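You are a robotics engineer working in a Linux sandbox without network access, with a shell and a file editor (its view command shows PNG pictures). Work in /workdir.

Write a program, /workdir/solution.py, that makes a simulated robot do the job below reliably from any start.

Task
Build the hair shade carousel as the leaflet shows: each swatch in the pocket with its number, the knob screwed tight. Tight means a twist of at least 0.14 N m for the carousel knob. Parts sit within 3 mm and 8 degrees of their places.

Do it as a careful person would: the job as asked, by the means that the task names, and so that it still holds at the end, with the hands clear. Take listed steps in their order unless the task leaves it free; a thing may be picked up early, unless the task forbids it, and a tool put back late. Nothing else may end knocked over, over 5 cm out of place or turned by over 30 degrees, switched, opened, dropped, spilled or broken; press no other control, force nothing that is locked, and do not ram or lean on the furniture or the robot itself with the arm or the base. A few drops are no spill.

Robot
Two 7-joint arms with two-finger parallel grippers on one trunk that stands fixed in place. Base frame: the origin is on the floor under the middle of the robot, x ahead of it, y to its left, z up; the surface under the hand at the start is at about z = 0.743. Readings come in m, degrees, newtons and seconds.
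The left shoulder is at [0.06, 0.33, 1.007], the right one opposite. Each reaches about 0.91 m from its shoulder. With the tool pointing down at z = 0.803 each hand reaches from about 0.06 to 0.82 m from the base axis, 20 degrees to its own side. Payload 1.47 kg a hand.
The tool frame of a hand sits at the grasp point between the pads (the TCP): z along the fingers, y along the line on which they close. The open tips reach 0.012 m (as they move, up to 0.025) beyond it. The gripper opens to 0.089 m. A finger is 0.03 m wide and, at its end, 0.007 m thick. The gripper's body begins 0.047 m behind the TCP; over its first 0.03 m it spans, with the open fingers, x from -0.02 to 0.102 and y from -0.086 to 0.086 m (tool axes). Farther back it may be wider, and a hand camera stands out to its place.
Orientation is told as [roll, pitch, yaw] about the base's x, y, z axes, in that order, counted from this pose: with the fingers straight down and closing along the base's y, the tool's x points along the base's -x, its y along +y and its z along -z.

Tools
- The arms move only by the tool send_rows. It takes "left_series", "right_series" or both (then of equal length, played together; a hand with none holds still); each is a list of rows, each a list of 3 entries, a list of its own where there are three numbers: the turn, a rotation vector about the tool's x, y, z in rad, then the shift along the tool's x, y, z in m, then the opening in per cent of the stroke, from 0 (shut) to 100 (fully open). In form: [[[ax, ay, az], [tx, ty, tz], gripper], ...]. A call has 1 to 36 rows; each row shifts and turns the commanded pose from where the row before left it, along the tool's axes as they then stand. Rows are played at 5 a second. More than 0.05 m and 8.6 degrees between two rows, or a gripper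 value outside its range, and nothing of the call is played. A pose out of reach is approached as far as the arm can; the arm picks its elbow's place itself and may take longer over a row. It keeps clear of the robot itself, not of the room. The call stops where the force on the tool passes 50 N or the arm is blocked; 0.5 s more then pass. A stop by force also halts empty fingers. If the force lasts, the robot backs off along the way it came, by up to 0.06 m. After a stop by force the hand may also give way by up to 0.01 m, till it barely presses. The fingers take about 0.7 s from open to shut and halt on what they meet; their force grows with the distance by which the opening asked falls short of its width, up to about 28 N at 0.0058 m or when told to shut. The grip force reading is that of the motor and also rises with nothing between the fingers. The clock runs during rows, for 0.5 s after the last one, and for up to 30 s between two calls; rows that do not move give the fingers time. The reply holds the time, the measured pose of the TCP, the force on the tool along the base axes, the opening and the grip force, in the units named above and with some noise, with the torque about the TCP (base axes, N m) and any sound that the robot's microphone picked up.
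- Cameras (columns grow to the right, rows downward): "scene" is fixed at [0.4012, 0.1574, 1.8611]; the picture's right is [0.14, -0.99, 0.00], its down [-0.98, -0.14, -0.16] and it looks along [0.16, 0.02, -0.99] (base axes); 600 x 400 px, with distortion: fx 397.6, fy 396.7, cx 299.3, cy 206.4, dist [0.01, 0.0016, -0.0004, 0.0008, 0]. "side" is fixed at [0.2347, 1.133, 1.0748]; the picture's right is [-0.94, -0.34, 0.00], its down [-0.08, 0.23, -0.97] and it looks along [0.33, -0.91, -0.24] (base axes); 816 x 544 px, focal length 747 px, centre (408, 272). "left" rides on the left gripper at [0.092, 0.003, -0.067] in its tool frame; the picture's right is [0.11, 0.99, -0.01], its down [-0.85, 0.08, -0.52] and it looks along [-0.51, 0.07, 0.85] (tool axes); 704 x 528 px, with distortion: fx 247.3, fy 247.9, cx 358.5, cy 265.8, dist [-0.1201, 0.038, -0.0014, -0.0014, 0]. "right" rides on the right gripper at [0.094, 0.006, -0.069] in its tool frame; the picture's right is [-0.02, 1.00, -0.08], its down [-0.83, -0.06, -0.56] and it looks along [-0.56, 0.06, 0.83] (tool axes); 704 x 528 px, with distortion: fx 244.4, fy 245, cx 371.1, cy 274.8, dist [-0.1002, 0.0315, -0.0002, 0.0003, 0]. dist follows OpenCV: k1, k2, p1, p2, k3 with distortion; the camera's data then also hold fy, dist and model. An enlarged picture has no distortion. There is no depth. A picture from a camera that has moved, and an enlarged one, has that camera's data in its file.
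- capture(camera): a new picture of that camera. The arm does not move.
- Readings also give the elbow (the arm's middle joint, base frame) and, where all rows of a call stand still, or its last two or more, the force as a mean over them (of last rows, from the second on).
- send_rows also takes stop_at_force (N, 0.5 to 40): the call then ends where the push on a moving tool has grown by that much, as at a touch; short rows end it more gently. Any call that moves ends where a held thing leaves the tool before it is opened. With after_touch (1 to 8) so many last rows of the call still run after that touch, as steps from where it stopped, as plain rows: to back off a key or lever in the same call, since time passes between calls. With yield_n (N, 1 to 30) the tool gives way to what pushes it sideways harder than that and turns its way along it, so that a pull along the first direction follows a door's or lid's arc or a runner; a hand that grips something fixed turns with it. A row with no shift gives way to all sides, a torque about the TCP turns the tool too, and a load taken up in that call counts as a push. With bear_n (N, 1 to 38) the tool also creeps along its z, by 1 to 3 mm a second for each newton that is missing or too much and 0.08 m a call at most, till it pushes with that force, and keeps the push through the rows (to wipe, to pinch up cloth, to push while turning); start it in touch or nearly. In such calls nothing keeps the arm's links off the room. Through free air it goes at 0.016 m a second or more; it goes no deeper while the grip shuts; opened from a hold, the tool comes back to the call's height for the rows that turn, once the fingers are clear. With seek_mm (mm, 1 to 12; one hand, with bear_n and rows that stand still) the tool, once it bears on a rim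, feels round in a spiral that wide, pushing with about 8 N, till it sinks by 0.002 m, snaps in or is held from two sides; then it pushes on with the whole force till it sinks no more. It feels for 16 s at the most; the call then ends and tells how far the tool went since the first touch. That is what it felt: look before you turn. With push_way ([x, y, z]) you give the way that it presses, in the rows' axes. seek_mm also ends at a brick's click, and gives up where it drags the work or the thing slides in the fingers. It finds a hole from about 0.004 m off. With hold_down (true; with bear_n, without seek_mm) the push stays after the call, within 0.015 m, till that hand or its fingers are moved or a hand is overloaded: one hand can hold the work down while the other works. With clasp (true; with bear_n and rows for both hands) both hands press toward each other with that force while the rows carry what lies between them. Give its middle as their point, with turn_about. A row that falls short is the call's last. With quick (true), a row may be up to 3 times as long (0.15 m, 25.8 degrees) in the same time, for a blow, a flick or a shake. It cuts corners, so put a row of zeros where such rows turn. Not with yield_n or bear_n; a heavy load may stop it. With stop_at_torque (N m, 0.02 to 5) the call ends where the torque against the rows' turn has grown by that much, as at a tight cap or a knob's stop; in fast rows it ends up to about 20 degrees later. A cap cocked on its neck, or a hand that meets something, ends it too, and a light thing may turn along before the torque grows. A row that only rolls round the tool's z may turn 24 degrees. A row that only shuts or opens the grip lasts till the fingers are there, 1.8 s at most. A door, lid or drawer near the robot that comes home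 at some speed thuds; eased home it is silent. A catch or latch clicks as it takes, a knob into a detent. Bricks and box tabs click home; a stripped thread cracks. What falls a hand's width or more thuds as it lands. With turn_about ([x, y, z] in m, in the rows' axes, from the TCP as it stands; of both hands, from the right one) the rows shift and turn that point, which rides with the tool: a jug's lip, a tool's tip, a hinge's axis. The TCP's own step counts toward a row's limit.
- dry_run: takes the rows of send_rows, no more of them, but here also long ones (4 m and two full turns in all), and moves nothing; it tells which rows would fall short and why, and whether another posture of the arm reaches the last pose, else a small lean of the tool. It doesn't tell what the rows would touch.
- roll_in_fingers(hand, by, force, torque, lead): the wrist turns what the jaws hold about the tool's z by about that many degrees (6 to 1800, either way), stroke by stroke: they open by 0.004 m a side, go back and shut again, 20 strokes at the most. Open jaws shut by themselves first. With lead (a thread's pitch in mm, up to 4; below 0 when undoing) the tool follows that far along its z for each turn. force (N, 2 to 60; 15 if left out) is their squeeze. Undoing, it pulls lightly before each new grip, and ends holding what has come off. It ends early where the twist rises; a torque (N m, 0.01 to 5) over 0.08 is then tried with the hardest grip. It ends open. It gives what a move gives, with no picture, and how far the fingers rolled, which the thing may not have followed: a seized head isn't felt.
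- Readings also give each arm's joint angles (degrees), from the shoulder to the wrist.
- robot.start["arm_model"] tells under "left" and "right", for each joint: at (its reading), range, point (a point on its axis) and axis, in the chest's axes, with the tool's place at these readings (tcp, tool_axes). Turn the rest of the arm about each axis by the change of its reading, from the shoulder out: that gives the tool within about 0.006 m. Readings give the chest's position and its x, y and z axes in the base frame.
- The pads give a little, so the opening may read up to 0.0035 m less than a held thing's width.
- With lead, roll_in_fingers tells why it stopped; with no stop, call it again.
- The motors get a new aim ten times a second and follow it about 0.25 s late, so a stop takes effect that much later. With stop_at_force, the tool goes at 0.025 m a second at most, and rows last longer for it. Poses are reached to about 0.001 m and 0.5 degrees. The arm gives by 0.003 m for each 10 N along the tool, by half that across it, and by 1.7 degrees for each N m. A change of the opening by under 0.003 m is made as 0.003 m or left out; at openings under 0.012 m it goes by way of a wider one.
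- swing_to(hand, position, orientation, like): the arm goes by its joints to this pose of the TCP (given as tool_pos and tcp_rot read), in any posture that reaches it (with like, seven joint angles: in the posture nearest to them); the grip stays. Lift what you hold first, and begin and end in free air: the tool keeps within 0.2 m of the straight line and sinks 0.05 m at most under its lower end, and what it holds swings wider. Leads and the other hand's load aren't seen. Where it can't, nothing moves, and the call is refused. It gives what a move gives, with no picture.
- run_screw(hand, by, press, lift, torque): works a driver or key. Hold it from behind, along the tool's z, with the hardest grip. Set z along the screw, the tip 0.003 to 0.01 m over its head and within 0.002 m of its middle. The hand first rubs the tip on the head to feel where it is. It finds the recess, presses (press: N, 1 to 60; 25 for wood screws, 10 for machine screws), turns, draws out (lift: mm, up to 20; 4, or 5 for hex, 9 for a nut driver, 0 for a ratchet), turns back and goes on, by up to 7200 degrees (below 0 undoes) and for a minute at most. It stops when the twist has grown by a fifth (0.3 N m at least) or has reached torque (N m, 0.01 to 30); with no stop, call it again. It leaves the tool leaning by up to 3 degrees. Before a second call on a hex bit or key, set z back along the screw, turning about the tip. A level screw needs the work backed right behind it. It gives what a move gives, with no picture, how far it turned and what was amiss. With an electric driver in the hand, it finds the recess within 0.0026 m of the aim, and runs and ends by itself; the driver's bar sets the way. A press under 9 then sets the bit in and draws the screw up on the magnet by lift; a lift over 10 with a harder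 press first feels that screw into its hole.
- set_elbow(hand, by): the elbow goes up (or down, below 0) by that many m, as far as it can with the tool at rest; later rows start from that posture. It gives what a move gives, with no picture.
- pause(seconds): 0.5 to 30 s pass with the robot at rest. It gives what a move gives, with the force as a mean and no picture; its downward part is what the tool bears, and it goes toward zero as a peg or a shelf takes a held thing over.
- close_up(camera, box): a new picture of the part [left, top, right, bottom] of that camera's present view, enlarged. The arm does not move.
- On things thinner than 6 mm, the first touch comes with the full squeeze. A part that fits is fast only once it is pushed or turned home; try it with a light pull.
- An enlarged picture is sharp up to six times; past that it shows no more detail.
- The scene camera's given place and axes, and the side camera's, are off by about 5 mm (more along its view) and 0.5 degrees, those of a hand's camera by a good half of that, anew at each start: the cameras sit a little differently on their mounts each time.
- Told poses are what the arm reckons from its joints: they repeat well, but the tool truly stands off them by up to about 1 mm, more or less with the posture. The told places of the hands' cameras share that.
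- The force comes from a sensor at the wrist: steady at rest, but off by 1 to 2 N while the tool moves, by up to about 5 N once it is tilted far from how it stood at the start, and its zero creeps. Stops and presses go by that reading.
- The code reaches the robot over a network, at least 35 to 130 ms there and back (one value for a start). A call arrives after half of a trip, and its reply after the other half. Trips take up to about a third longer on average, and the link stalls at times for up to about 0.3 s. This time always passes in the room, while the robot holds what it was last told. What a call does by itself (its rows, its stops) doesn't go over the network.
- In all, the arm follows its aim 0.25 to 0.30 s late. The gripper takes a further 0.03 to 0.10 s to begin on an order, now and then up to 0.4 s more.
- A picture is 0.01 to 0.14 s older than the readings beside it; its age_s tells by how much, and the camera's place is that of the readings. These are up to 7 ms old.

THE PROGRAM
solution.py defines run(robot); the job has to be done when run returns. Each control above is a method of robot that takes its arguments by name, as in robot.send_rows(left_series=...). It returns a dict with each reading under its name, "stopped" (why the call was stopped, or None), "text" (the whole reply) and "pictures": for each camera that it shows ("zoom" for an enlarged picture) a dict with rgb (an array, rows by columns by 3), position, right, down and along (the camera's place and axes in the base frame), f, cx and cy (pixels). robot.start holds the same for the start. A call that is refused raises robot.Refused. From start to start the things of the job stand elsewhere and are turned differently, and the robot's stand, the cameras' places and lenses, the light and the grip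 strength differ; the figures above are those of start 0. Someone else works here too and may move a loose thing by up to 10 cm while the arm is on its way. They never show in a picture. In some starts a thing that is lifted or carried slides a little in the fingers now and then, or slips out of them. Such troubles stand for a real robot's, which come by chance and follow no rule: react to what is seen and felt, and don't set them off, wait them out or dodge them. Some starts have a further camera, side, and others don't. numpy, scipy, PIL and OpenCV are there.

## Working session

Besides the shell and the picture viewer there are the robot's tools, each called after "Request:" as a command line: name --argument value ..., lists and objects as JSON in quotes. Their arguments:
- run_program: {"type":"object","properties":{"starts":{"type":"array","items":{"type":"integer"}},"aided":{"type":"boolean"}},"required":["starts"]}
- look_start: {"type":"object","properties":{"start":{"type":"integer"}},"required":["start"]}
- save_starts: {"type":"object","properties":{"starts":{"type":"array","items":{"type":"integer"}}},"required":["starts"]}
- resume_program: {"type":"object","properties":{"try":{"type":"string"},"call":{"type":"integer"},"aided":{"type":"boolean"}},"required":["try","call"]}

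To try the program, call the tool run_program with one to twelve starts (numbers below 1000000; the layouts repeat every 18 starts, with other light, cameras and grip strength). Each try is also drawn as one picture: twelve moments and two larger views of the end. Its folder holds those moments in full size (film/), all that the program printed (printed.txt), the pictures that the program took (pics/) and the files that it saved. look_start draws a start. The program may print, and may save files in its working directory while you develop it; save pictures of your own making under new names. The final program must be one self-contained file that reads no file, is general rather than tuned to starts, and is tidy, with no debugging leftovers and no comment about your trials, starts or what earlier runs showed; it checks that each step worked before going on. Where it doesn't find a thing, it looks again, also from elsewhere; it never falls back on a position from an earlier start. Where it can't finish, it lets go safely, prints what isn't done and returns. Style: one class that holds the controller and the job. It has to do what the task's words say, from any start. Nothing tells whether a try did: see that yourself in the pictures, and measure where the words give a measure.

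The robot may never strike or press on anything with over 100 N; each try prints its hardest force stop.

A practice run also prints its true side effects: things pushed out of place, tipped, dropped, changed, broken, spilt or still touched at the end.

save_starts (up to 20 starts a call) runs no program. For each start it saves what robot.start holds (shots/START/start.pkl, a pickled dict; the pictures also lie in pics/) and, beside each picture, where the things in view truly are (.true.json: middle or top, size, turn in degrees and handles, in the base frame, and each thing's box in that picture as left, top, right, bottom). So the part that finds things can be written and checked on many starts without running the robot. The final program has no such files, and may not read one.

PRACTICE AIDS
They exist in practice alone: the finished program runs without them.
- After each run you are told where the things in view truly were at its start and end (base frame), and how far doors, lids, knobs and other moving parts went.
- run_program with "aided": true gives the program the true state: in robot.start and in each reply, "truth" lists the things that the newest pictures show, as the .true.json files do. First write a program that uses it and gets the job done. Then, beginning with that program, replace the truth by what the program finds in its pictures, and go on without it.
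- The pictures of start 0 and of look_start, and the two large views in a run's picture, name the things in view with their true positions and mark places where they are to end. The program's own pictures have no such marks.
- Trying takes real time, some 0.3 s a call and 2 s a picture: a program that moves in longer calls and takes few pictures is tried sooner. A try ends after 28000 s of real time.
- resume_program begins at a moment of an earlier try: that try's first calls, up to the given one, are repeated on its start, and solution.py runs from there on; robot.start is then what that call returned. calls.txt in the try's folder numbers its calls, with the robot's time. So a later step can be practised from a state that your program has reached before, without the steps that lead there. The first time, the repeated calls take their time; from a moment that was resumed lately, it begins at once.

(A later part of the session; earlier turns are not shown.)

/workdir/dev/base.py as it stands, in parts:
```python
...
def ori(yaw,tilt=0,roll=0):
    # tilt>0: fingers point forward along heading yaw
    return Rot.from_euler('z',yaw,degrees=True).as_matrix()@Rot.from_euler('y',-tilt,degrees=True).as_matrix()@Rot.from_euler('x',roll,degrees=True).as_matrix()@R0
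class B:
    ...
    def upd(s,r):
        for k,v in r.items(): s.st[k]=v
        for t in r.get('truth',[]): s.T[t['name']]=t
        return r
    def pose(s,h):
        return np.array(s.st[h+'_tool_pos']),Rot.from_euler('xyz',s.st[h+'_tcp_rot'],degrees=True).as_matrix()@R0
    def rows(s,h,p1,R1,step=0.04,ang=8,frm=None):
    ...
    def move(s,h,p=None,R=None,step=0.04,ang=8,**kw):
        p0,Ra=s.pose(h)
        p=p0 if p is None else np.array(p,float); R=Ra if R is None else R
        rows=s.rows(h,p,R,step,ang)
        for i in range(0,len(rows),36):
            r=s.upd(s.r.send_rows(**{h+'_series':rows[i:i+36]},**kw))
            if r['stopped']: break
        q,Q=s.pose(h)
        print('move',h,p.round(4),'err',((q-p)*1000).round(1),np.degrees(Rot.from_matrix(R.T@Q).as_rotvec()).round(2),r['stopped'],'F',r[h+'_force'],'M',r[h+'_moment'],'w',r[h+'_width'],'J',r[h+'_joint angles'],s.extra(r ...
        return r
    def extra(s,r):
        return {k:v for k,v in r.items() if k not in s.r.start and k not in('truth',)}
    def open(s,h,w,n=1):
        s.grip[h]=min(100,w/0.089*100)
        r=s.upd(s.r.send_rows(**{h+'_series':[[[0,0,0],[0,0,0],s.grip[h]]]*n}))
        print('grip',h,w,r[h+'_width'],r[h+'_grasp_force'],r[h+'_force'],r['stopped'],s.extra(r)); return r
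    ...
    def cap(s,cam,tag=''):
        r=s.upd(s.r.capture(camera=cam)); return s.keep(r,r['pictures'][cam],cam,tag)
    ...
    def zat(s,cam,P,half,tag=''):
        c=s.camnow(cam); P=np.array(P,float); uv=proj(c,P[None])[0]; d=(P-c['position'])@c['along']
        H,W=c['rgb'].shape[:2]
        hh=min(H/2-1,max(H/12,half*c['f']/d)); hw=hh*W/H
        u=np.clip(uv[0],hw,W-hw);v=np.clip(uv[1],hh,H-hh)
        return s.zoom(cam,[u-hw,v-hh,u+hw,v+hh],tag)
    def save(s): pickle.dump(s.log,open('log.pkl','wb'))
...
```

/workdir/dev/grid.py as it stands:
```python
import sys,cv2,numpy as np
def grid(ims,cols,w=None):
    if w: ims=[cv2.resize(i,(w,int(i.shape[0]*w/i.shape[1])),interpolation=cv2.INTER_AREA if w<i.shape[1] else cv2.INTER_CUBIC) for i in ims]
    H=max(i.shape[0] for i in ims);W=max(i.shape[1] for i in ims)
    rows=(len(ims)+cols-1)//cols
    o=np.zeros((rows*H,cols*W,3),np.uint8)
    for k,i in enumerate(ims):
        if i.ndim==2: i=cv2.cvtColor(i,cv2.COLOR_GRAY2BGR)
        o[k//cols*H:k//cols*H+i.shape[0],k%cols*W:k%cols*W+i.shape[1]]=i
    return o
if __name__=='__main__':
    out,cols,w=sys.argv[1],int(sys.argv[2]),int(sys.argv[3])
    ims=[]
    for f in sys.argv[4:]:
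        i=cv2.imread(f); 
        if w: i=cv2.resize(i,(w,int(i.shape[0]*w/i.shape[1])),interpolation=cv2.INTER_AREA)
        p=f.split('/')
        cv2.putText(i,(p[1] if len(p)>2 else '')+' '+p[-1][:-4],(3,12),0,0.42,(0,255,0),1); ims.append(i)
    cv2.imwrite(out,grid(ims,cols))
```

View /workdir/v/a.png

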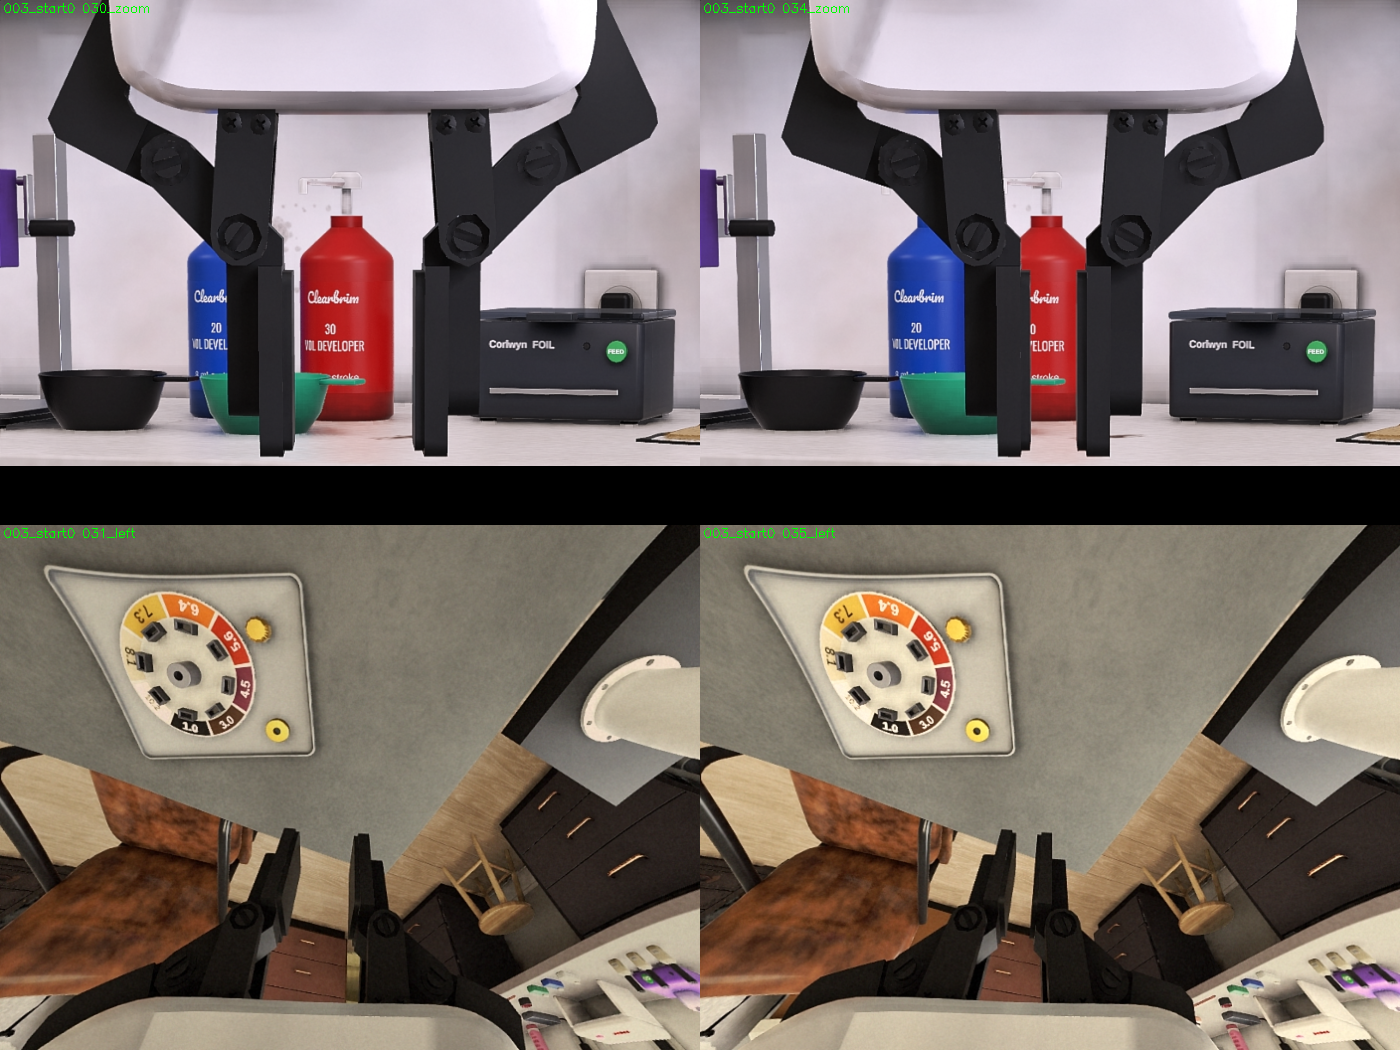

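View /workdir/v/b.png

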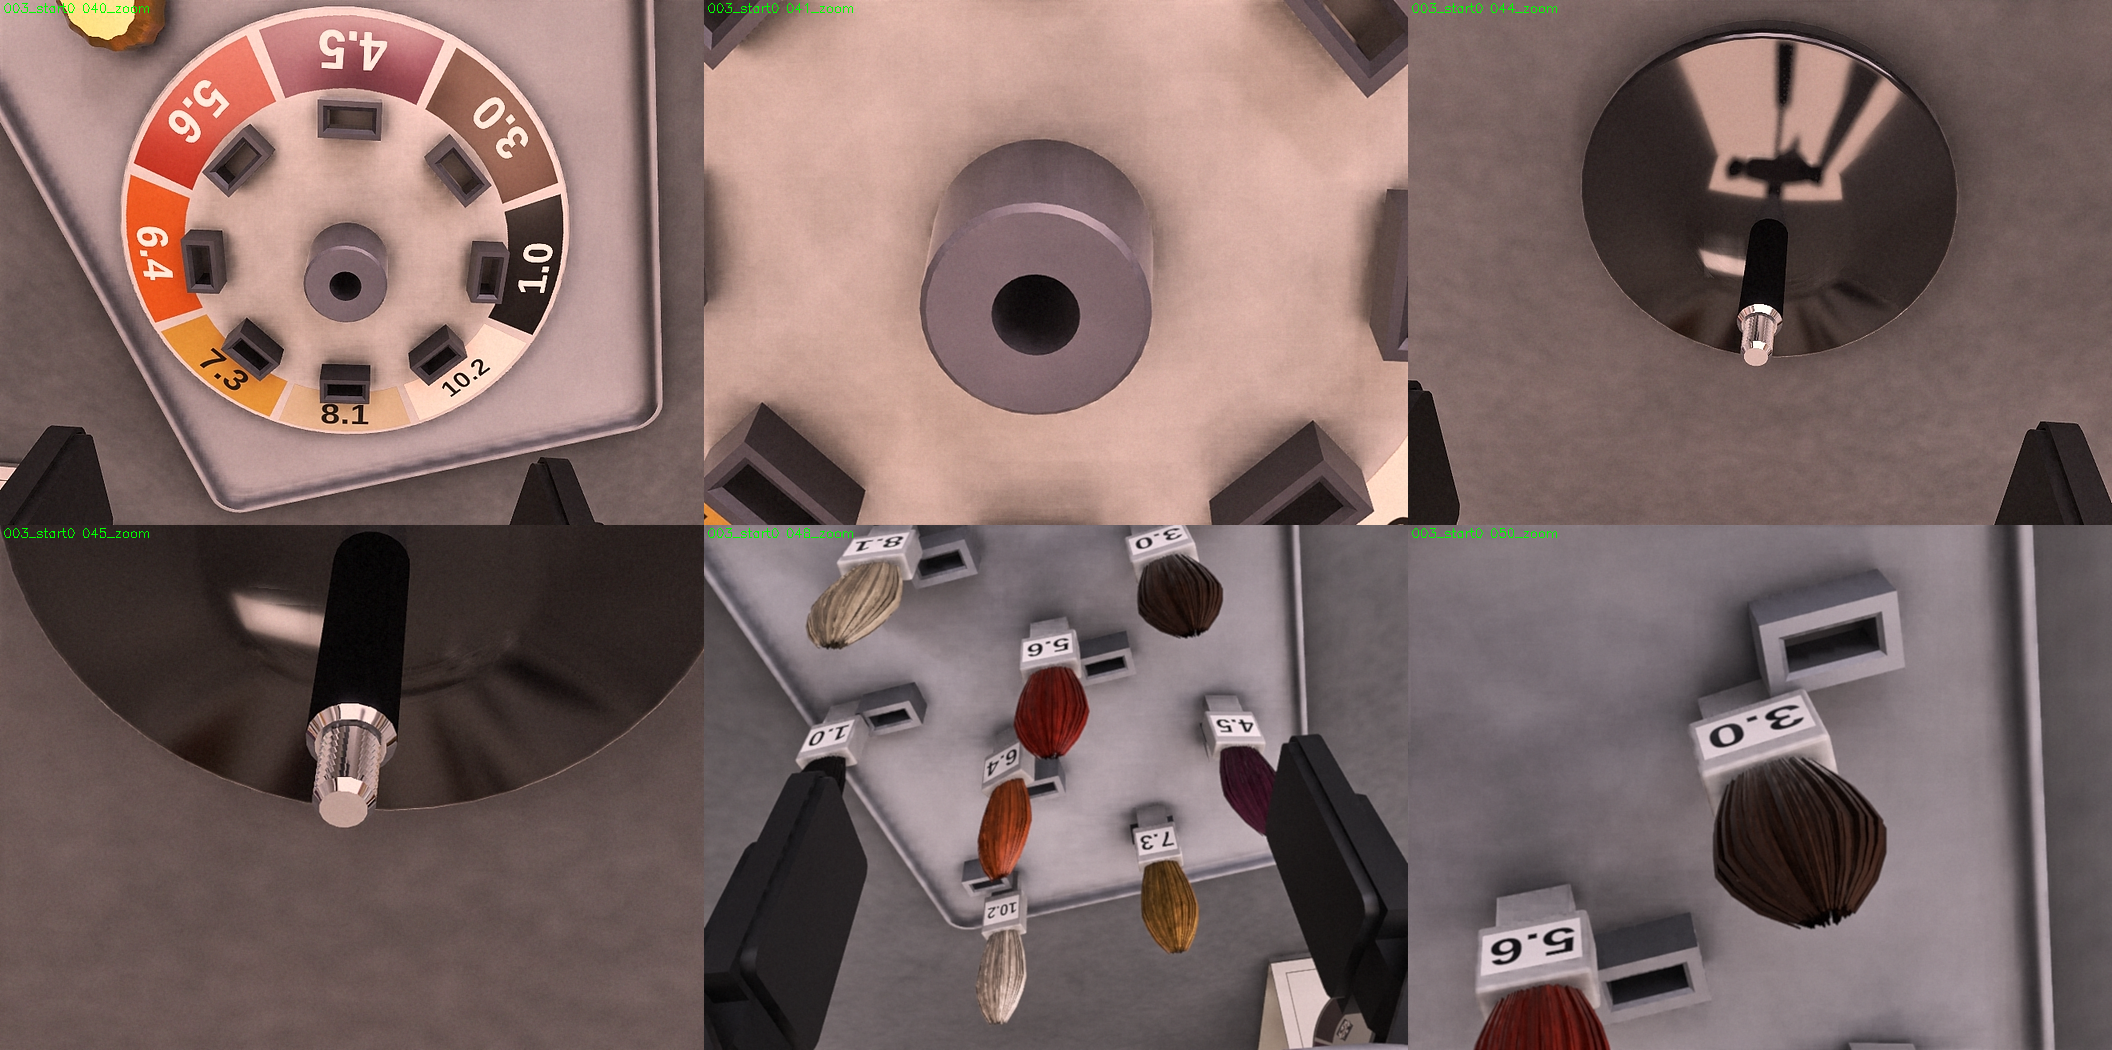

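```bash
cd /workdir; python3 - <<'E'
s=open('dev/base.py').read()
s=s.replace("return {k:v for k,v in r.items() if k not in s.r.start and k not in('truth',)}","return {k:v for k,v in r.items() if k not in s.r.start and k not in('truth',) and 'allow' not in k and 'mean' not in k}")
s+='''
def tip(w): return 0.025-0.055+np.sqrt(0.055**2-((w-0.018)/2)**2)
def tr(b,*names):
    b.cap('side')
    for n in names:
        for k,t in b.T.items():
            if n in k: print('   TRUE',k,t['centre'],t['yaw'],t['tilt'],t['foot_top_z'],{a:v for a,v in t.items() if a not in('name','centre','yaw','tilt','foot_top_z','size')})
'''
open('dev/base.py','w').write(s)
E
cat > dev/e2.py <<'E'
def run(robot):
    b=B(robot); L='left'
    try:
        T=dict(b.T); F=np.array(T['carousel foot']['centre']); z0,z1=T['carousel foot']['foot_top_z']
        b.move('right',[0.3,-0.35,1.0],ori(-40))
        R=ori(60)
        b.move(L,[*F[:2],0.9],R); b.open(L,0.04)
        b.move(L,[*F[:2],z0+0.035+0.025],R); b.open(L,0); 
        print(b.r.pause(seconds=1)['left_mean force'])
        b.move(L,[*F[:2],z0+0.035+0.025+0.01],R,0.005)
        print(b.r.pause(seconds=1)['left_mean force'])
        b.move(L,[0.42,0.15,z0+0.035+0.025+0.01],R,0.02)
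        b.move(L,[0.42,0.15,z0+0.035+0.025-0.004],R,0.002,stop_at_force=6)
        b.open(L,0.04); b.move(L,[0.42,0.15,0.9],R); tr(b,'foot')
        F=np.array([0.42,0.15])
        for n,w,dz in(('bearing ring',0.035,0.0015),('shade wheel',0.031,0.012),('carousel knob',0.03,0.006)):
            t=T[n]; c=t['centre'][:2]; zb=t['foot_top_z'][0]
            b.open(L,w+0.016); b.move(L,[*c,0.9],R); b.move(L,[*c,zb+dz+tip(w)],R,0.02); b.open(L,0)
            print(b.r.pause(seconds=1)['left_mean force'])
            b.move(L,[*c,0.88],R,0.02)
            print(b.r.pause(seconds=1)['left_mean force'])
            b.move(L,[*F,0.88],R); h=dz+tip(w)
            b.move(L,[*F,z1+h+0.02],R,0.02); b.zat(L,[*F,z1+0.015],0.03); tr(b,n)
            b.move(L,[*F,z1+h+0.004],R,0.02)
            b.move(L,[*F,z1+h-0.06],R,0.002,stop_at_force=5); tr(b,n,'foot'); b.zat('side',[*F,0.8],0.06)
            if 'knob' in n: break
            b.open(L,w+0.012); b.move(L,[*F,0.9],R); tr(b,n,'foot'); b.zat('side',[*F,0.79],0.05)
        for i in range(3):
            r=b.upd(b.r.roll_in_fingers(hand=L,by=720,force=20,torque=0.2,lead=1.25)); print(r['text']); tr(b,'knob','foot','wheel')
        b.move(L,[*F,0.9]); tr(b,n,'foot'); b.zat('side',[*F,0.79],0.05)
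    finally: b.save()
E
cat dev/base.py dev/e2.py > solution.py
```

```text
(no output)
```

Request:
run_program --starts '[0]' --aided true

```text
start 0: the program ran to its end; ended at 233 s after 75 calls; force stops 0; side effects: none; picture: runs/004_start0/film.png
truly, at the start (base frame, m): carousel foot middle [0.56, 0.232, 0.781], turned 13.0 degrees; bearing ring middle [0.532, 0.614, 0.753], turned -144.0 degrees; shade wheel middle [0.672, 0.587, 0.764], turned -171.0 degrees; black hair swatch middle [0.599, -0.182, 0.786], turned 102.0 degrees; brown hair swatch middle [0.523, -0.051, 0.786], turned -75.0 degrees; purple hair swatch middle [0.61, -0.017, 0.786], turned 84.0 degrees; red hair swatch middle [0.564, -0.092, 0.786], turned 99.0 degrees; orange hair swatch middle [0.62, -0.114, 0.786], turned 122.0 degrees; gold hair swatch middle [0.681, -0.048, 0.786], turned 99.0 degrees; beige hair swatch middle [0.52, -0.144, 0.786], turned 95.0 degrees; cream hair swatch middle [0.727, -0.128, 0.786], turned 104.0 degrees; carousel knob middle [0.595, 0.495, 0.758], turned 15.0 degrees; swatch tray middle [0.615, -0.087, 0.752], turned -78.0 degrees
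truly, at the end (base frame, m): carousel foot middle [0.419, 0.151, 0.781], turned 6.0 degrees; bearing ring middle [0.419, 0.151, 0.77], turned -145.0 degrees; shade wheel middle [0.419, 0.152, 0.791], turned -179.0 degrees; black hair swatch middle [0.599, -0.182, 0.786], turned 102.0 degrees; brown hair swatch middle [0.523, -0.051, 0.786], turned -75.0 degrees; purple hair swatch middle [0.61, -0.017, 0.786], turned 84.0 degrees; red hair swatch middle [0.564, -0.092, 0.786], turned 99.0 degrees; orange hair swatch middle [0.62, -0.114, 0.786], turned 122.0 degrees; gold hair swatch middle [0.681, -0.048, 0.786], turned 99.0 degrees; beige hair swatch middle [0.52, -0.144, 0.786], turned 95.0 degrees; cream hair swatch middle [0.727, -0.128, 0.786], turned 104.0 degrees; carousel knob middle [0.419, 0.151, 0.818], turned -114.0 degrees; swatch tray middle [0.615, -0.087, 0.752], turned -78.0 degrees
[0.812, 0.832] {}
   TRUE carousel foot [0.42, 0.15, 0.781] 13.0 0 [0.743, 0.819] {}
   TRUE shade wheel [0.419, 0.15, 0.791] -171.0 0 [0.775, 0.807] {}
time: 186.3
left_tool_pos: [0.4189, 0.1501, 0.8473]
left_tcp_rot: [-1.5, -0.1, 58.9]
left_force: [0.2, -0.1, 0.8]
left_mean force: [0.13, -0.28, 0.74]
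left_moment: [0.01, 0.01, -0.02]
left_width: 0.0439
left_grasp_force: 0.0
left_joint angles: [128.9, 13.0, -101.9, 141.8, 19.6, 41.1, -109.1]
left_elbow: [0.0649, 0.2548, 1.295]
right_tool_pos: [0.3, -0.3502, 1.0007]
right_tcp_rot: [-0.1, 0.1, -40.1]
right_force: [0.2, -0.1, -0.2]
right_mean force: [0.21, -0.15, -0.22]
right_moment: [0.01, 0.0, 0.02]
right_width: 0.0888
right_grasp_force: 0.2
right_joint angles: [35.7, -56.8, -27.8, 148.9, -23.0, 85.1, -118.2]
right_elbow: [-0.104, -0.4779, 1.206]
chest position: [-0.0001, 0.0, 1.007]
chest axes: [[1.0, 0.0, 0.0], [0.0, 1.0, 0.0], [0.0, 0.0, 1.0]]
fingers rolled: 720.0
strokes: 5
   TRUE carousel knob [0.42, 0.15, 0.82] 14.0 0 [0.809, 0.83] {}
   TRUE carousel foot [0.42, 0.15, 0.781] 13.0 0 [0.743, 0.819] {}
   TRUE shade wheel [0.42, 0.15, 0.791] -171.0 0 [0.775, 0.807] {}
time: 231.0
left_tool_pos: [0.4198, 0.151, 0.8472]
left_tcp_rot: [0.3, 1.9, 171.3]
left_force: [0.2, -0.5, 0.3]
left_mean force: [0.11, -0.53, 0.31]
left_moment: [0.08, 0.01, -0.01]
left_width: 0.0436
left_grasp_force: 0.1
left_joint angles: [119.0, 39.7, -95.0, 138.9, 50.3, 55.3, -19.1]
left_elbow: [0.0171, 0.1439, 1.2351]
right_tool_pos: [0.3, -0.3503, 1.0007]
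right_tcp_rot: [-0.1, 0.1, -40.1]
right_force: [0.1, 0.1, -0.2]
right_mean force: [0.07, 0.05, -0.13]
right_moment: [-0.02, -0.01, 0.01]
right_width: 0.0888
right_grasp_force: 0.1
right_joint angles: [35.6, -56.8, -27.8, 148.9, -23.0, 85.1, -118.3]
right_elbow: [-0.104, -0.4779, 1.206]
chest position: [-0.0001, 0.0, 1.007]
chest axes: [[1.0, 0.0, 0.0], [0.0, 1.0, 0.0], [0.0, 0.0, 1.0]]
fingers rolled: 464.0
strokes: 5
stopped: the twist at the wrist rose to the torque asked for
   TRUE carousel knob [0.419, 0.151, 0.818] -114.0 0 [0.808, 0.828] {}
   TRUE carousel foot [0.419, 0.151, 0.781] 6.0 0 [0.743, 0.819] {}
   TRUE shade wheel [0.419, 0.152, 0.791] -179.0 0 [0.775, 0.807] {}
move left [0.42 0.15 0.9 ] err [-0.6  0.   0.2] [0. 0. 0.] None F [-0.5, 0.0, 0.5] M [0.0, -0.07, -0.01] w 0.0 J [124.7, 41.1, -105.5, 135.7, 45.1, 63.6, -16.6] {}
   TRUE carousel knob [0.419, 0.151, 0.818] -114.0 0 [0.808, 0.828] {}
   TRUE carousel foot [0.419, 0.151, 0.781] 6.0 0 [0.743, 0.819] {}
```

```bash
cd /workdir; sed 's/ J \[[^]]*\]//' runs/004_start0/printed.txt | grep -v '^right_\|^chest\|elbow\|joint' | head -95 | cut -c1-230; P=runs/004_start0/pics; python3 dev/grid.py v/a.png 3 560 $P/*zoom.png
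```

```text
move right [ 0.3  -0.35  1.  ] err [-0.1 -0.5  0.8] [-0.   0.1  0.2] None F [0.4, 0.4, 0.2] M [-0.06, 0.06, 0.02] w 0.0888 {}
move left [0.56  0.232 0.9  ] err [0.  0.4 0.4] [ 0.3  0.1 -0.1] None F [-0.4, -0.3, 0.0] M [0.05, -0.06, 0.01] w 0.0888 {}
grip left 0.04 0.0396 0.0 [-0.1, -0.3, 0.3] None {}
move left [0.56  0.232 0.803] err [-0.2  1.1  0.2] [-0.3  0.  -0.1] None F [-0.8, 0.1, 0.4] M [-0.02, -0.14, -0.01] w 0.0396 {}
grip left 0 0.0109 28.3 [0.2, -0.9, 0.4] None {}
[-0.03, -1.07, 0.69]
move left [0.56  0.232 0.813] err [ 0.4 -1.   0.3] [-0.3  0.  -0.1] None F [-0.2, -0.1, -8.5] M [0.01, -0.04, -0.01] w 0.0109 {}
[-0.25, -0.09, -8.62]
move left [0.42  0.15  0.813] err [-1.2  1.4 -1.1] [0.2 0.  0.1] None F [0.0, -0.1, -8.2] M [0.02, -0.01, 0.0] w 0.0109 {}
move left [0.42  0.15  0.799] err [-0.7  0.3  4.5] [0.1 0.  0.1] stopped in row 7 (left hand): the force on the tool changed by as much as was asked; the commanded pose now lies on the row's line, as far along as the tool got F [0
grip left 0.04 0.0396 0.0 [-0.1, -0.4, 0.1] None {}
move left [0.42 0.15 0.9 ] err [-0.1  0.4 -0.3] [-0.1 -0.1  0.1] None F [0.1, 0.0, -0.4] M [-0.02, 0.02, -0.01] w 0.0396 {}
   TRUE carousel foot [0.42, 0.149, 0.781] 13.0 0 [0.743, 0.819] {}
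grip left 0.051000000000000004 0.0505 0.1 [0.1, 0.2, -0.1] None {}
move left [0.532 0.614 0.9  ] err [ 0.  -0.8  0.6] [-0.   0.1  0.1] None F [0.1, -1.3, 0.8] M [0.17, -0.01, 0.0] w 0.0505 {}
move left [0.532  0.614  0.7738] err [-0.2 -0.2 -0.4] [-0.1 -0.1  0.1] None F [0.0, -0.3, 0.0] M [0.02, 0.01, 0.0] w 0.0505 {}
grip left 0 0.0353 27.8 [0.1, -0.4, 0.4] None {}
[0.01, -0.39, 0.31]
move left [0.532 0.614 0.88 ] err [0.1 1.  0.2] [ 0.2 -0.  -0.3] None F [-0.2, -0.4, -0.1] M [0.05, -0.03, 0.0] w 0.0353 {}
[-0.03, -0.57, -0.18]
move left [0.42 0.15 0.88] err [-0.2  0.   0.1] [-0.2  0.3  0. ] None F [0.2, -0.4, -0.3] M [0.06, 0.04, -0.01] w 0.0353 {}
move left [0.42   0.15   0.8648] err [-0.5 -0.9  0.8] [ 0.2 -0.1  0. ] None F [0.0, -0.5, -0.1] M [0.06, 0.0, -0.02] w 0.0353 {}
   TRUE bearing ring [0.42, 0.149, 0.845] -144.0 0 [0.84, 0.85] {}
move left [0.42   0.15   0.8488] err [ 0.5  0.9 -0. ] [0.1 0.  0.1] None F [-0.1, -0.3, -0.9] M [0.03, 0.0, 0.01] w 0.0353 {}
move left [0.42   0.15   0.7848] err [ 0.2  1.2 47.9] [0.  0.  0.1] stopped in row 10 (left hand): the force on the tool changed by as much as was asked; the commanded pose now lies on the row's line, as far along as the tool got 
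   TRUE bearing ring [0.42, 0.151, 0.812] -145.0 1 [0.807, 0.817] {}
   TRUE carousel foot [0.42, 0.149, 0.781] 13.0 0 [0.743, 0.819] {}
grip left 0.047 0.0472 0.1 [-0.2, -0.6, 0.2] None {}
move left [0.42 0.15 0.9 ] err [-0.2  0.1  0.3] [ 0.2 -0.1  0.1] None F [-0.2, -0.7, 0.4] M [0.08, -0.02, -0.01] w 0.0472 {}
   TRUE bearing ring [0.419, 0.149, 0.77] -137.0 0 [0.766, 0.775] {}
   TRUE carousel foot [0.42, 0.149, 0.781] 13.0 0 [0.743, 0.819] {}
grip left 0.047 0.0472 0.0 [-0.4, -0.7, 0.3] None {}
move left [0.672 0.587 0.9  ] err [-0.7  0.5  1.5] [ 0.   0.1 -0.1] None F [0.1, -0.3, -0.1] M [0.04, 0.01, -0.01] w 0.0472 {}
move left [0.672  0.587  0.7846] err [-0.3  1.2 -2.1] [ 0.   0.1 -0.1] None F [0.2, -0.6, -0.2] M [0.08, 0.03, -0.01] w 0.0472 {}
grip left 0 0.0323 27.4 [0.1, -0.9, 0.8] None {}
[-0.56, -0.66, 0.56]
move left [0.672 0.587 0.88 ] err [-1.2  0.  -0.1] [-0.  -0.1 -0.1] None F [-0.1, -0.4, -1.8] M [0.06, -0.03, -0.01] w 0.0323 {}
[0.0, -0.75, -1.82]
move left [0.42 0.15 0.88] err [-1.4 -0.9 -0.6] [-0.  -0.1 -0.1] None F [-0.1, -0.5, -1.8] M [0.08, -0.02, -0.02] w 0.0323 {}
move left [0.42   0.15   0.8756] err [ 0.8 -0.2  0.5] [-0.1 -0.1 -0. ] None F [0.1, -0.8, -1.3] M [0.11, 0.03, -0.01] w 0.0323 {}
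   TRUE shade wheel [0.421, 0.15, 0.857] -171.0 0 [0.841, 0.874] {}
move left [0.42   0.15   0.8596] err [-0.7  1.   0.1] [-0.   0.3 -0. ] None F [0.3, 0.1, -2.1] M [0.0, 0.05, -0.02] w 0.0323 {}
move left [0.42   0.15   0.7956] err [-0.6  0.2 14.7] [ 0.3  0.  -0. ] stopped in row 28 (left hand): the force on the tool changed by as much as was asked; the commanded pose now lies on the row's line, as far along as the tool g
   TRUE shade wheel [0.419, 0.15, 0.791] -171.0 0 [0.775, 0.808] {}
   TRUE carousel foot [0.42, 0.149, 0.781] 13.0 0 [0.743, 0.819] {}
grip left 0.043 0.0432 0.1 [-0.3, -0.6, -0.2] None {}
move left [0.42 0.15 0.9 ] err [0.5 0.3 0. ] [-0.1 -0.1 -0. ] None F [-0.1, -0.4, -0.4] M [0.06, -0.02, 0.0] w 0.0432 {}
   TRUE shade wheel [0.42, 0.15, 0.791] -171.0 0 [0.775, 0.807] {}
   TRUE carousel foot [0.42, 0.149, 0.781] 13.0 0 [0.743, 0.819] {}
grip left 0.046 0.0459 0.1 [-0.2, -0.6, -0.2] None {}
move left [0.595 0.495 0.9  ] err [ 0.9  0.2 -1.6] [-0.1 -0.   0.1] None F [-0.3, -0.4, 0.1] M [0.04, -0.04, -0.01] w 0.0459 {}
move left [0.595  0.495  0.7787] err [ 0.2 -1.2  0.2] [-0.1 -0.1 -0. ] None F [-0.1, -0.5, 0.2] M [0.07, -0.02, -0.01] w 0.0459 {}
grip left 0 0.0287 28.2 [0.0, -0.4, 0.4] None {}
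[-0.05, -0.38, 0.23]
move left [0.595 0.495 0.88 ] err [-0.5  0.8  0.5] [ 0.2  0.2 -0. ] None F [0.1, -0.4, -0.3] M [0.04, 0.02, -0.01] w 0.0287 {}
[-0.04, -0.42, -0.31]
move left [0.42 0.15 0.88] err [-0.6 -0.1 -1.1] [0.1 0.2 0.1] None F [0.6, -0.1, -0.3] M [0.03, 0.08, -0.02] w 0.0287 {}
move left [0.42   0.15   0.8697] err [ 1.4 -0.7  0.6] [-0.2 -0.2  0.1] None F [0.2, -0.4, -0.3] M [0.05, 0.02, 0.0] w 0.0287 {}
   TRUE carousel knob [0.421, 0.15, 0.85] 15.0 0 [0.84, 0.861] {}
move left [0.42   0.15   0.8537] err [-0.9 -0.3  0.2] [ 0.1  0.2 -0.3] None F [0.2, -0.2, 0.3] M [0.01, 0.03, -0.01] w 0.0287 {}
move left [0.42   0.15   0.7897] err [-0.7  0.8 59.8] [ 0.1  0.2 -0.4] stopped in row 5 (left hand): the force on the tool changed by as much as was asked; the commanded pose now lies on the row's line, as far along as the tool go
   TRUE carousel knob [0.42, 0.151, 0.829] 15.0 0 [0.819, 0.84] {}
   TRUE carousel foot [0.42, 0.149, 0.781] 13.0 0 [0.743, 0.819] {}
time: 137.5
left_tool_pos: [0.4188, 0.1505, 0.8483]
left_tcp_rot: [-0.6, -0.6, 59.3]
left_force: [0.2, -0.6, 0.4]
left_mean force: [0.21, -0.61, 0.17]
left_moment: [0.08, 0.03, 0.0]
left_width: 0.0436
left_grasp_force: 0.0
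fingers rolled: 720.0
strokes: 5
   TRUE carousel knob [0.42, 0.15, 0.822] 15.0 0 [0.812, 0.832] {}
   TRUE carousel foot [0.42, 0.15, 0.781] 13.0 0 [0.743, 0.819] {}
   TRUE shade wheel [0.419, 0.15, 0.791] -171.0 0 [0.775, 0.807] {}
time: 186.3
left_tool_pos: [0.4189, 0.1501, 0.8473]
left_tcp_rot: [-1.5, -0.1, 58.9]
left_force: [0.2, -0.1, 0.8]
left_mean force: [0.13, -0.28, 0.74]
left_moment: [0.01, 0.01, -0.02]
left_width: 0.0439
left_grasp_force: 0.0
fingers rolled: 720.0
strokes: 5
   TRUE carousel knob [0.42, 0.15, 0.82] 14.0 0 [0.809, 0.83] {}
   TRUE carousel foot [0.42, 0.15, 0.781] 13.0 0 [0.743, 0.819] {}
   TRUE shade wheel [0.42, 0.15, 0.791] -171.0 0 [0.775, 0.807] {}
time: 231.0
left_tool_pos: [0.4198, 0.151, 0.8472]
left_tcp_rot: [0.3, 1.9, 171.3]
left_force: [0.2, -0.5, 0.3]
left_mean force: [0.11, -0.53, 0.31]
left_moment: [0.08, 0.01, -0.01]
```

View /workdir/v/a.png

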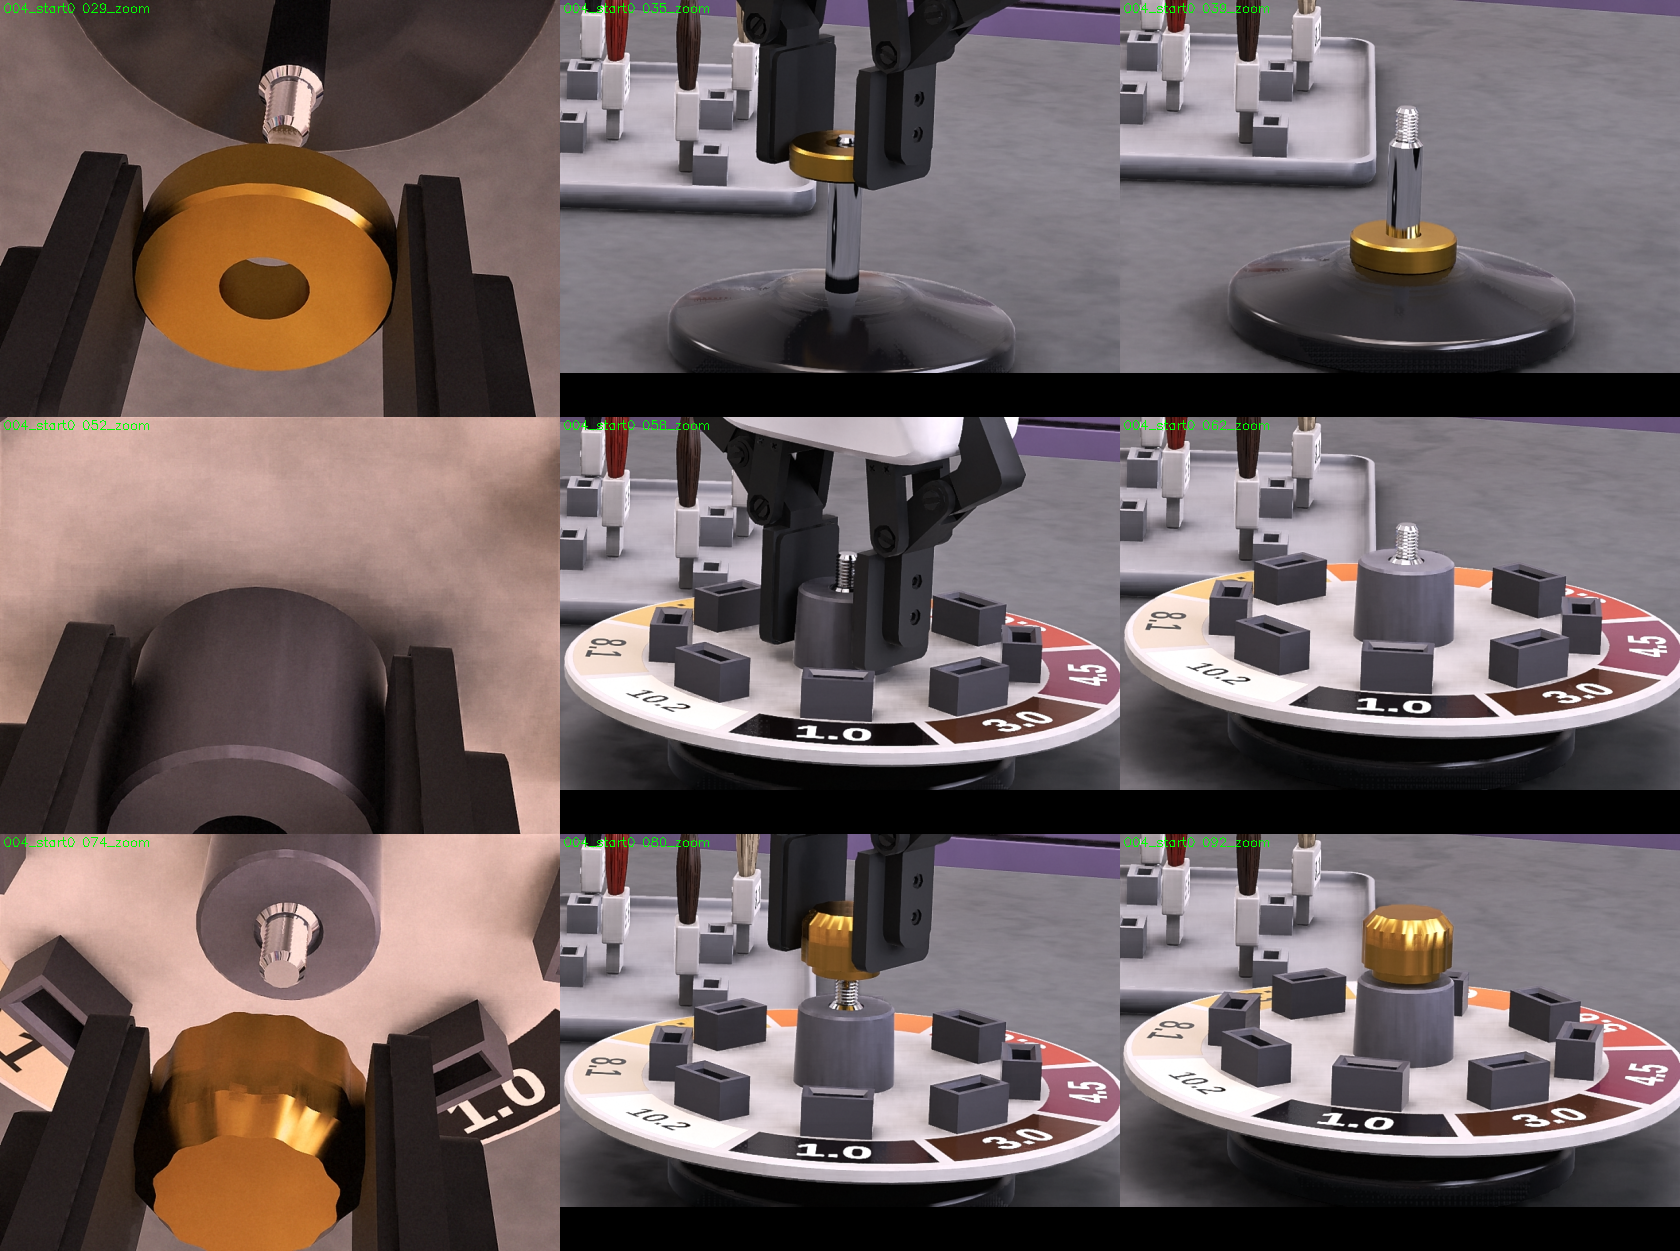

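```bash
cd /workdir; python3 - <<'E'
s=open('dev/base.py').read()
s=s.replace("        rows=s.rows(h,p,R,step,ang)\n","        rows=s.rows(h,p,R,step,ang)\n        if not kw: rows+=[[[0,0,0],[0,0,0],s.grip[h]]]*3\n")
open('dev/base.py','w').write(s)
E
cat > dev/e3.py <<'E'
def view(b,h,P,yaw,tilt,dist,off=0):
    R=ori(yaw,tilt); c=np.array([0.093,0.004,-0.068]); a=np.radians(33-off); al=np.array([-np.sin(a),0,np.cos(a)])
    return b.move(h,np.array(P)-R@(c+dist*al),R)
def run(robot):
    b=B(robot); L='left'; Rr='right'
    try:
        T=dict(b.T); W=np.array(T['shade wheel']['centre'])
        b.move(Rr,[0.3,-0.35,1.0],ori(-40))
        b.move(L,[0.45,0.4,1.0],ori(90))
        for yaw,tilt,d,off in((60,0,.25,25),(120,0,.25,25),(180,-25,.24,5),(180,0,.2,22),(240,0,.25,20),(200,-40,.22,15),(150,-10,.35,20),(40,25,.22,15)):
            view(b,L,W,yaw,tilt,d,off); b.zat(L,W,0.115,'wheel'); b.cap(L,'wheelfull')
        F=np.array(T['carousel foot']['centre'])
        for yaw,tilt,d,off in((40,30,.22,15),(120,0,.22,15),(200,-20,.22,10)):
            for n in('bearing ring','carousel knob'):
                P=T[n]['centre'];view(b,L,P,yaw,tilt,d-0.04,off); b.zat(L,P,0.02,n)
        b.move(L,[0.5,0.3,1.0])
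        for yaw,tilt,d,off in((200,-20,.22,10),(120,0,.22,15),(30,10,.2,15),(0,45,.22,15)):
            view(b,L,F,yaw,tilt,d,off); b.zat(L,F,0.08,'foot'); b.zat(L,F+[0,0,0.02],0.02,'foot')
        b.move(L,[0.35,0.45,1.0],ori(60))
        S=np.array(T['orange hair swatch']['centre']); y0=T['orange hair swatch']['yaw']-90
        for yaw,tilt,d,off in((y0,50,.19,10),(y0,20,.17,15),(y0-45,30,.19,10),(y0-90,30,.19,10),(y0-180,-10,.18,5)):
            b.move(Rr,b.pose(Rr)[0]+[0,0,0.06])
            view(b,Rr,S,yaw,tilt,d,off); b.zat(Rr,S,0.05,'sw'); b.zat(Rr,S-[0,0,0.02],0.02,'sw')
        z0=T['orange hair swatch']['foot_top_z'][0]
        R=ori(y0-180,-10); a=R[:,2]; G=np.array([*S[:2],z0+0.024])-0.025*a
        b.open(Rr,0.04); b.move(Rr,G+[0,0,0.08],R); b.cap(Rr); b.move(Rr,G,R,0.02); b.move(Rr,G,R); b.zat(Rr,S-[0,0,0.01],0.04,'held'); b.open(Rr,0); b.zat(Rr,S-[0,0,0.01],0.04,'held'); tr(b,'orange')
        b.move(Rr,G+[0,0,0.1],R,0.02); b.zat(Rr,S+[0,0,0.09],0.04,'held'); b.cap(Rr); tr(b,'orange')
    finally: b.save()
E
cat dev/base.py dev/e3.py > solution.py
```

```text
(no output)
```

Request:
run_program --starts '[9]' --aided true

```text
start 9: the program ran to its end; ended at 104 s after 85 calls; force stops 0; side effects: shade is still touched; picture: runs/005_start9/film.png
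truly, at the start (base frame, m): carousel foot middle [0.7, 0.193, 0.778], turned -160.0 degrees; bearing ring middle [0.567, 0.515, 0.745], turned 125.0 degrees; shade wheel middle [0.717, 0.488, 0.758], turned 131.0 degrees; black hair swatch middle [0.688, -0.236, 0.783], turned 82.0 degrees; brown hair swatch middle [0.627, -0.173, 0.783], turned 82.0 degrees; purple hair swatch middle [0.749, -0.18, 0.783], turned -99.0 degrees; red hair swatch middle [0.749, -0.298, 0.783], turned 82.0 degrees; orange hair swatch middle [0.527, -0.211, 0.783], turned 76.0 degrees; gold hair swatch middle [0.571, -0.085, 0.783], turned -100.0 degrees; beige hair swatch middle [0.676, -0.134, 0.783], turned 68.0 degrees; cream hair swatch middle [0.605, -0.303, 0.783], turned 68.0 degrees; carousel knob middle [0.611, 0.405, 0.751], turned -68.0 degrees; swatch tray middle [0.66, -0.205, 0.744], turned -98.0 degrees
truly, at the end (base frame, m): carousel foot middle [0.7, 0.193, 0.778], turned -160.0 degrees; bearing ring middle [0.567, 0.515, 0.745], turned 125.0 degrees; shade wheel middle [0.717, 0.488, 0.758], turned 131.0 degrees; black hair swatch middle [0.688, -0.236, 0.783], turned 82.0 degrees; brown hair swatch middle [0.627, -0.173, 0.783], turned 82.0 degrees; purple hair swatch middle [0.749, -0.18, 0.783], turned -99.0 degrees; red hair swatch middle [0.749, -0.298, 0.783], turned 82.0 degrees; orange hair swatch middle [0.527, -0.21, 0.882], turned 76.0 degrees; gold hair swatch middle [0.571, -0.085, 0.783], turned -100.0 degrees; beige hair swatch middle [0.676, -0.134, 0.783], turned 68.0 degrees; cream hair swatch middle [0.605, -0.303, 0.783], turned 68.0 degrees; carousel knob middle [0.611, 0.405, 0.751], turned -68.0 degrees; swatch tray middle [0.66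, -0.205, 0.744], turned -98.0 degrees; carousel tray middle [0.682, 0.483, 0.741], turned -81.0 degrees
] M [0.02, 0.07, 0.0] w 0.0888 J [62.7, -11.4, -35.5, 155.4, -104.7, 37.0, -47.4] {}
move right [ 0.4585 -0.1982  0.926 ] err [ 0.1  0.1 -0.1] [-0.1 -0.   0. ] None F [0.4, 0.2, -0.2] M [-0.01, 0.04, -0.02] w 0.0888 J [62.5, -24.5, -33.4, 156.0, -92.5, 42.9, -64.9] {}
move right [ 0.5318 -0.2163  0.8849] err [ 0.6  0.1 -0.5] [0.27 0.2  0.19] None F [0.1, 0.2, 0.1] M [-0.03, 0.04, -0.01] w 0.0888 J [74.1, 0.9, -58.5, 137.1, -20.6, 26.7, -132.9] {}
move right [ 0.5324 -0.2162  0.9444] err [-0.5 -1.1  0.4] [0. 0. 0.] None F [0.1, 0.1, -0.3] M [-0.02, 0.02, -0.02] w 0.0888 J [76.8, -11.1, -58.6, 132.1, -31.4, 40.7, -126.7] {}
move right [ 0.5044 -0.1812  0.885 ] err [ 0.1  0.6 -0.2] [-0.25  0.1  -0.26] None F [0.3, -0.1, 0.2] M [0.03, 0.06, -0.01] w 0.0888 J [76.3, 9.1, -47.5, 127.5, -31.1, 49.4, -70.9] {}
move right [ 0.5045 -0.1806  0.9448] err [ 0.2 -0.1  0.1] [0.  0.1 0. ] None F [0.2, 0.0, 0.1] M [0.0, 0.04, -0.02] w 0.0888 J [77.2, 1.5, -46.5, 123.2, -33.7, 60.1, -72.3] {}
move right [ 0.5321 -0.1739  0.885 ] err [ 0.3 -0.4 -0.9] [-0.1  -0.4   0.17] None F [0.2, 0.0, 0.3] M [0.03, 0.03, -0.02] w 0.0888 J [65.5, 33.5, -45.7, 98.2, -1.3, 75.5, -54.2] {}
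move right [ 0.5324 -0.1743  0.9441] err [-0.2  0.2  0.5] [0. 0. 0.] None F [0.2, -0.1, 0.2] M [0.04, 0.03, -0.02] w 0.0888 J [67.2, 29.9, -48.5, 93.3, -3.2, 83.4, -55.7] {}
move right [ 0.5045 -0.2013  0.8711] err [-0.1 -0.  -0.2] [ 0.08 -0.2   0.1 ] None F [0.2, 0.1, -0.2] M [-0.01, 0.03, -0.01] w 0.0888 J [96.3, 6.9, -78.7, 135.2, 3.0, 35.1, 29.9] {}
grip right 0.04 0.0404 0.0 [0.3, 0.2, -0.3] None {}
move right [ 0.5228 -0.2099  0.8676] err [-0.1  0.  -0.2] [ 0.1  0.2 -0. ] None F [0.0, 0.3, -0.1] M [-0.04, 0.01, 0.0] w 0.0404 J [86.0, 12.2, -70.3, 132.5, 11.1, 34.9, 22.4] {}
move right [ 0.5228 -0.2099  0.7876] err [-0.1 -0.1 -0.2] [-0.02  0.1   0.1 ] None F [0.2, 0.1, -0.1] M [-0.01, 0.02, 0.0] w 0.0404 J [67.6, 23.8, -49.3, 133.6, 29.2, 24.8, 10.1] {}
move right [ 0.5228 -0.2099  0.7876] err [-0.1 -0.2  1.1] [-0.02  0.1   0.1 ] None F [0.1, 0.2, 0.0] M [-0.02, 0.02, -0.01] w 0.0404 J [67.8, 23.6, -49.5, 133.6, 29.0, 24.9, 10.3] {}
grip right 0 0.0272 27.6 [0.1, 0.2, -0.2] None {}
   TRUE orange hair swatch [0.527, -0.211, 0.783] 76.0 0 [0.739, 0.827] {}
move right [ 0.5228 -0.2099  0.8876] err [-0.5  0.6 -0.4] [-0.2  0.   0. ] None F [0.1, 0.1, -0.2] M [-0.01, 0.02, 0.0] w 0.0272 J [92.0, 8.9, -76.5, 131.1, 5.7, 38.3, 26.2] {}
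   TRUE orange hair swatch [0.527, -0.21, 0.882] 76.0 0 [0.838, 0.926] {}
```

```bash
cd /workdir; cat > dev/showlog.py <<'E'
import sys,pickle,cv2
sys.path.insert(0,'dev'); from grid import grid
L=pickle.load(open(sys.argv[1]+'/log.pkl','rb')); tags=sys.argv[2].split(','); cols=int(sys.argv[3]); w=int(sys.argv[4])
ims=[]
for i,e in enumerate(L):
    if e['tag'] in tags or str(i) in tags:
        im=e['pic']['rgb'][:,:,::-1]; im=cv2.resize(im,(w,w*im.shape[0]//im.shape[1]),interpolation=cv2.INTER_AREA); cv2.putText(im,f"{i} {e['tag']}",(3,12),0,0.45,(0,255,0),1); ims.append(im)
cv2.imwrite('v/a.png',grid(ims,cols))
E
python3 dev/showlog.py runs/005_start9 sw,held 4 480; grep -c . runs/005_start9/printed.txt; grep 'reach\|stopped' runs/005_start9/printed.txt | cut -c1-400
```

```text
40
move left [0.7496 0.5364 0.9376] err [-19.3 -10.    3.9] [-0.1 -0.1 -2. ] None F [-0.1, 0.0, 0.0] M [0.01, -0.03, 0.0] w 0.0888 J [-8.9, 65.8, -38.7, 22.8, 34.9, 95.9, -141.0] {'left hand out of reach, approached as far as the arm can': 'row 9 (row 9: the arm is stretched; short by 0.022 m and 2.0 degrees)'}
```

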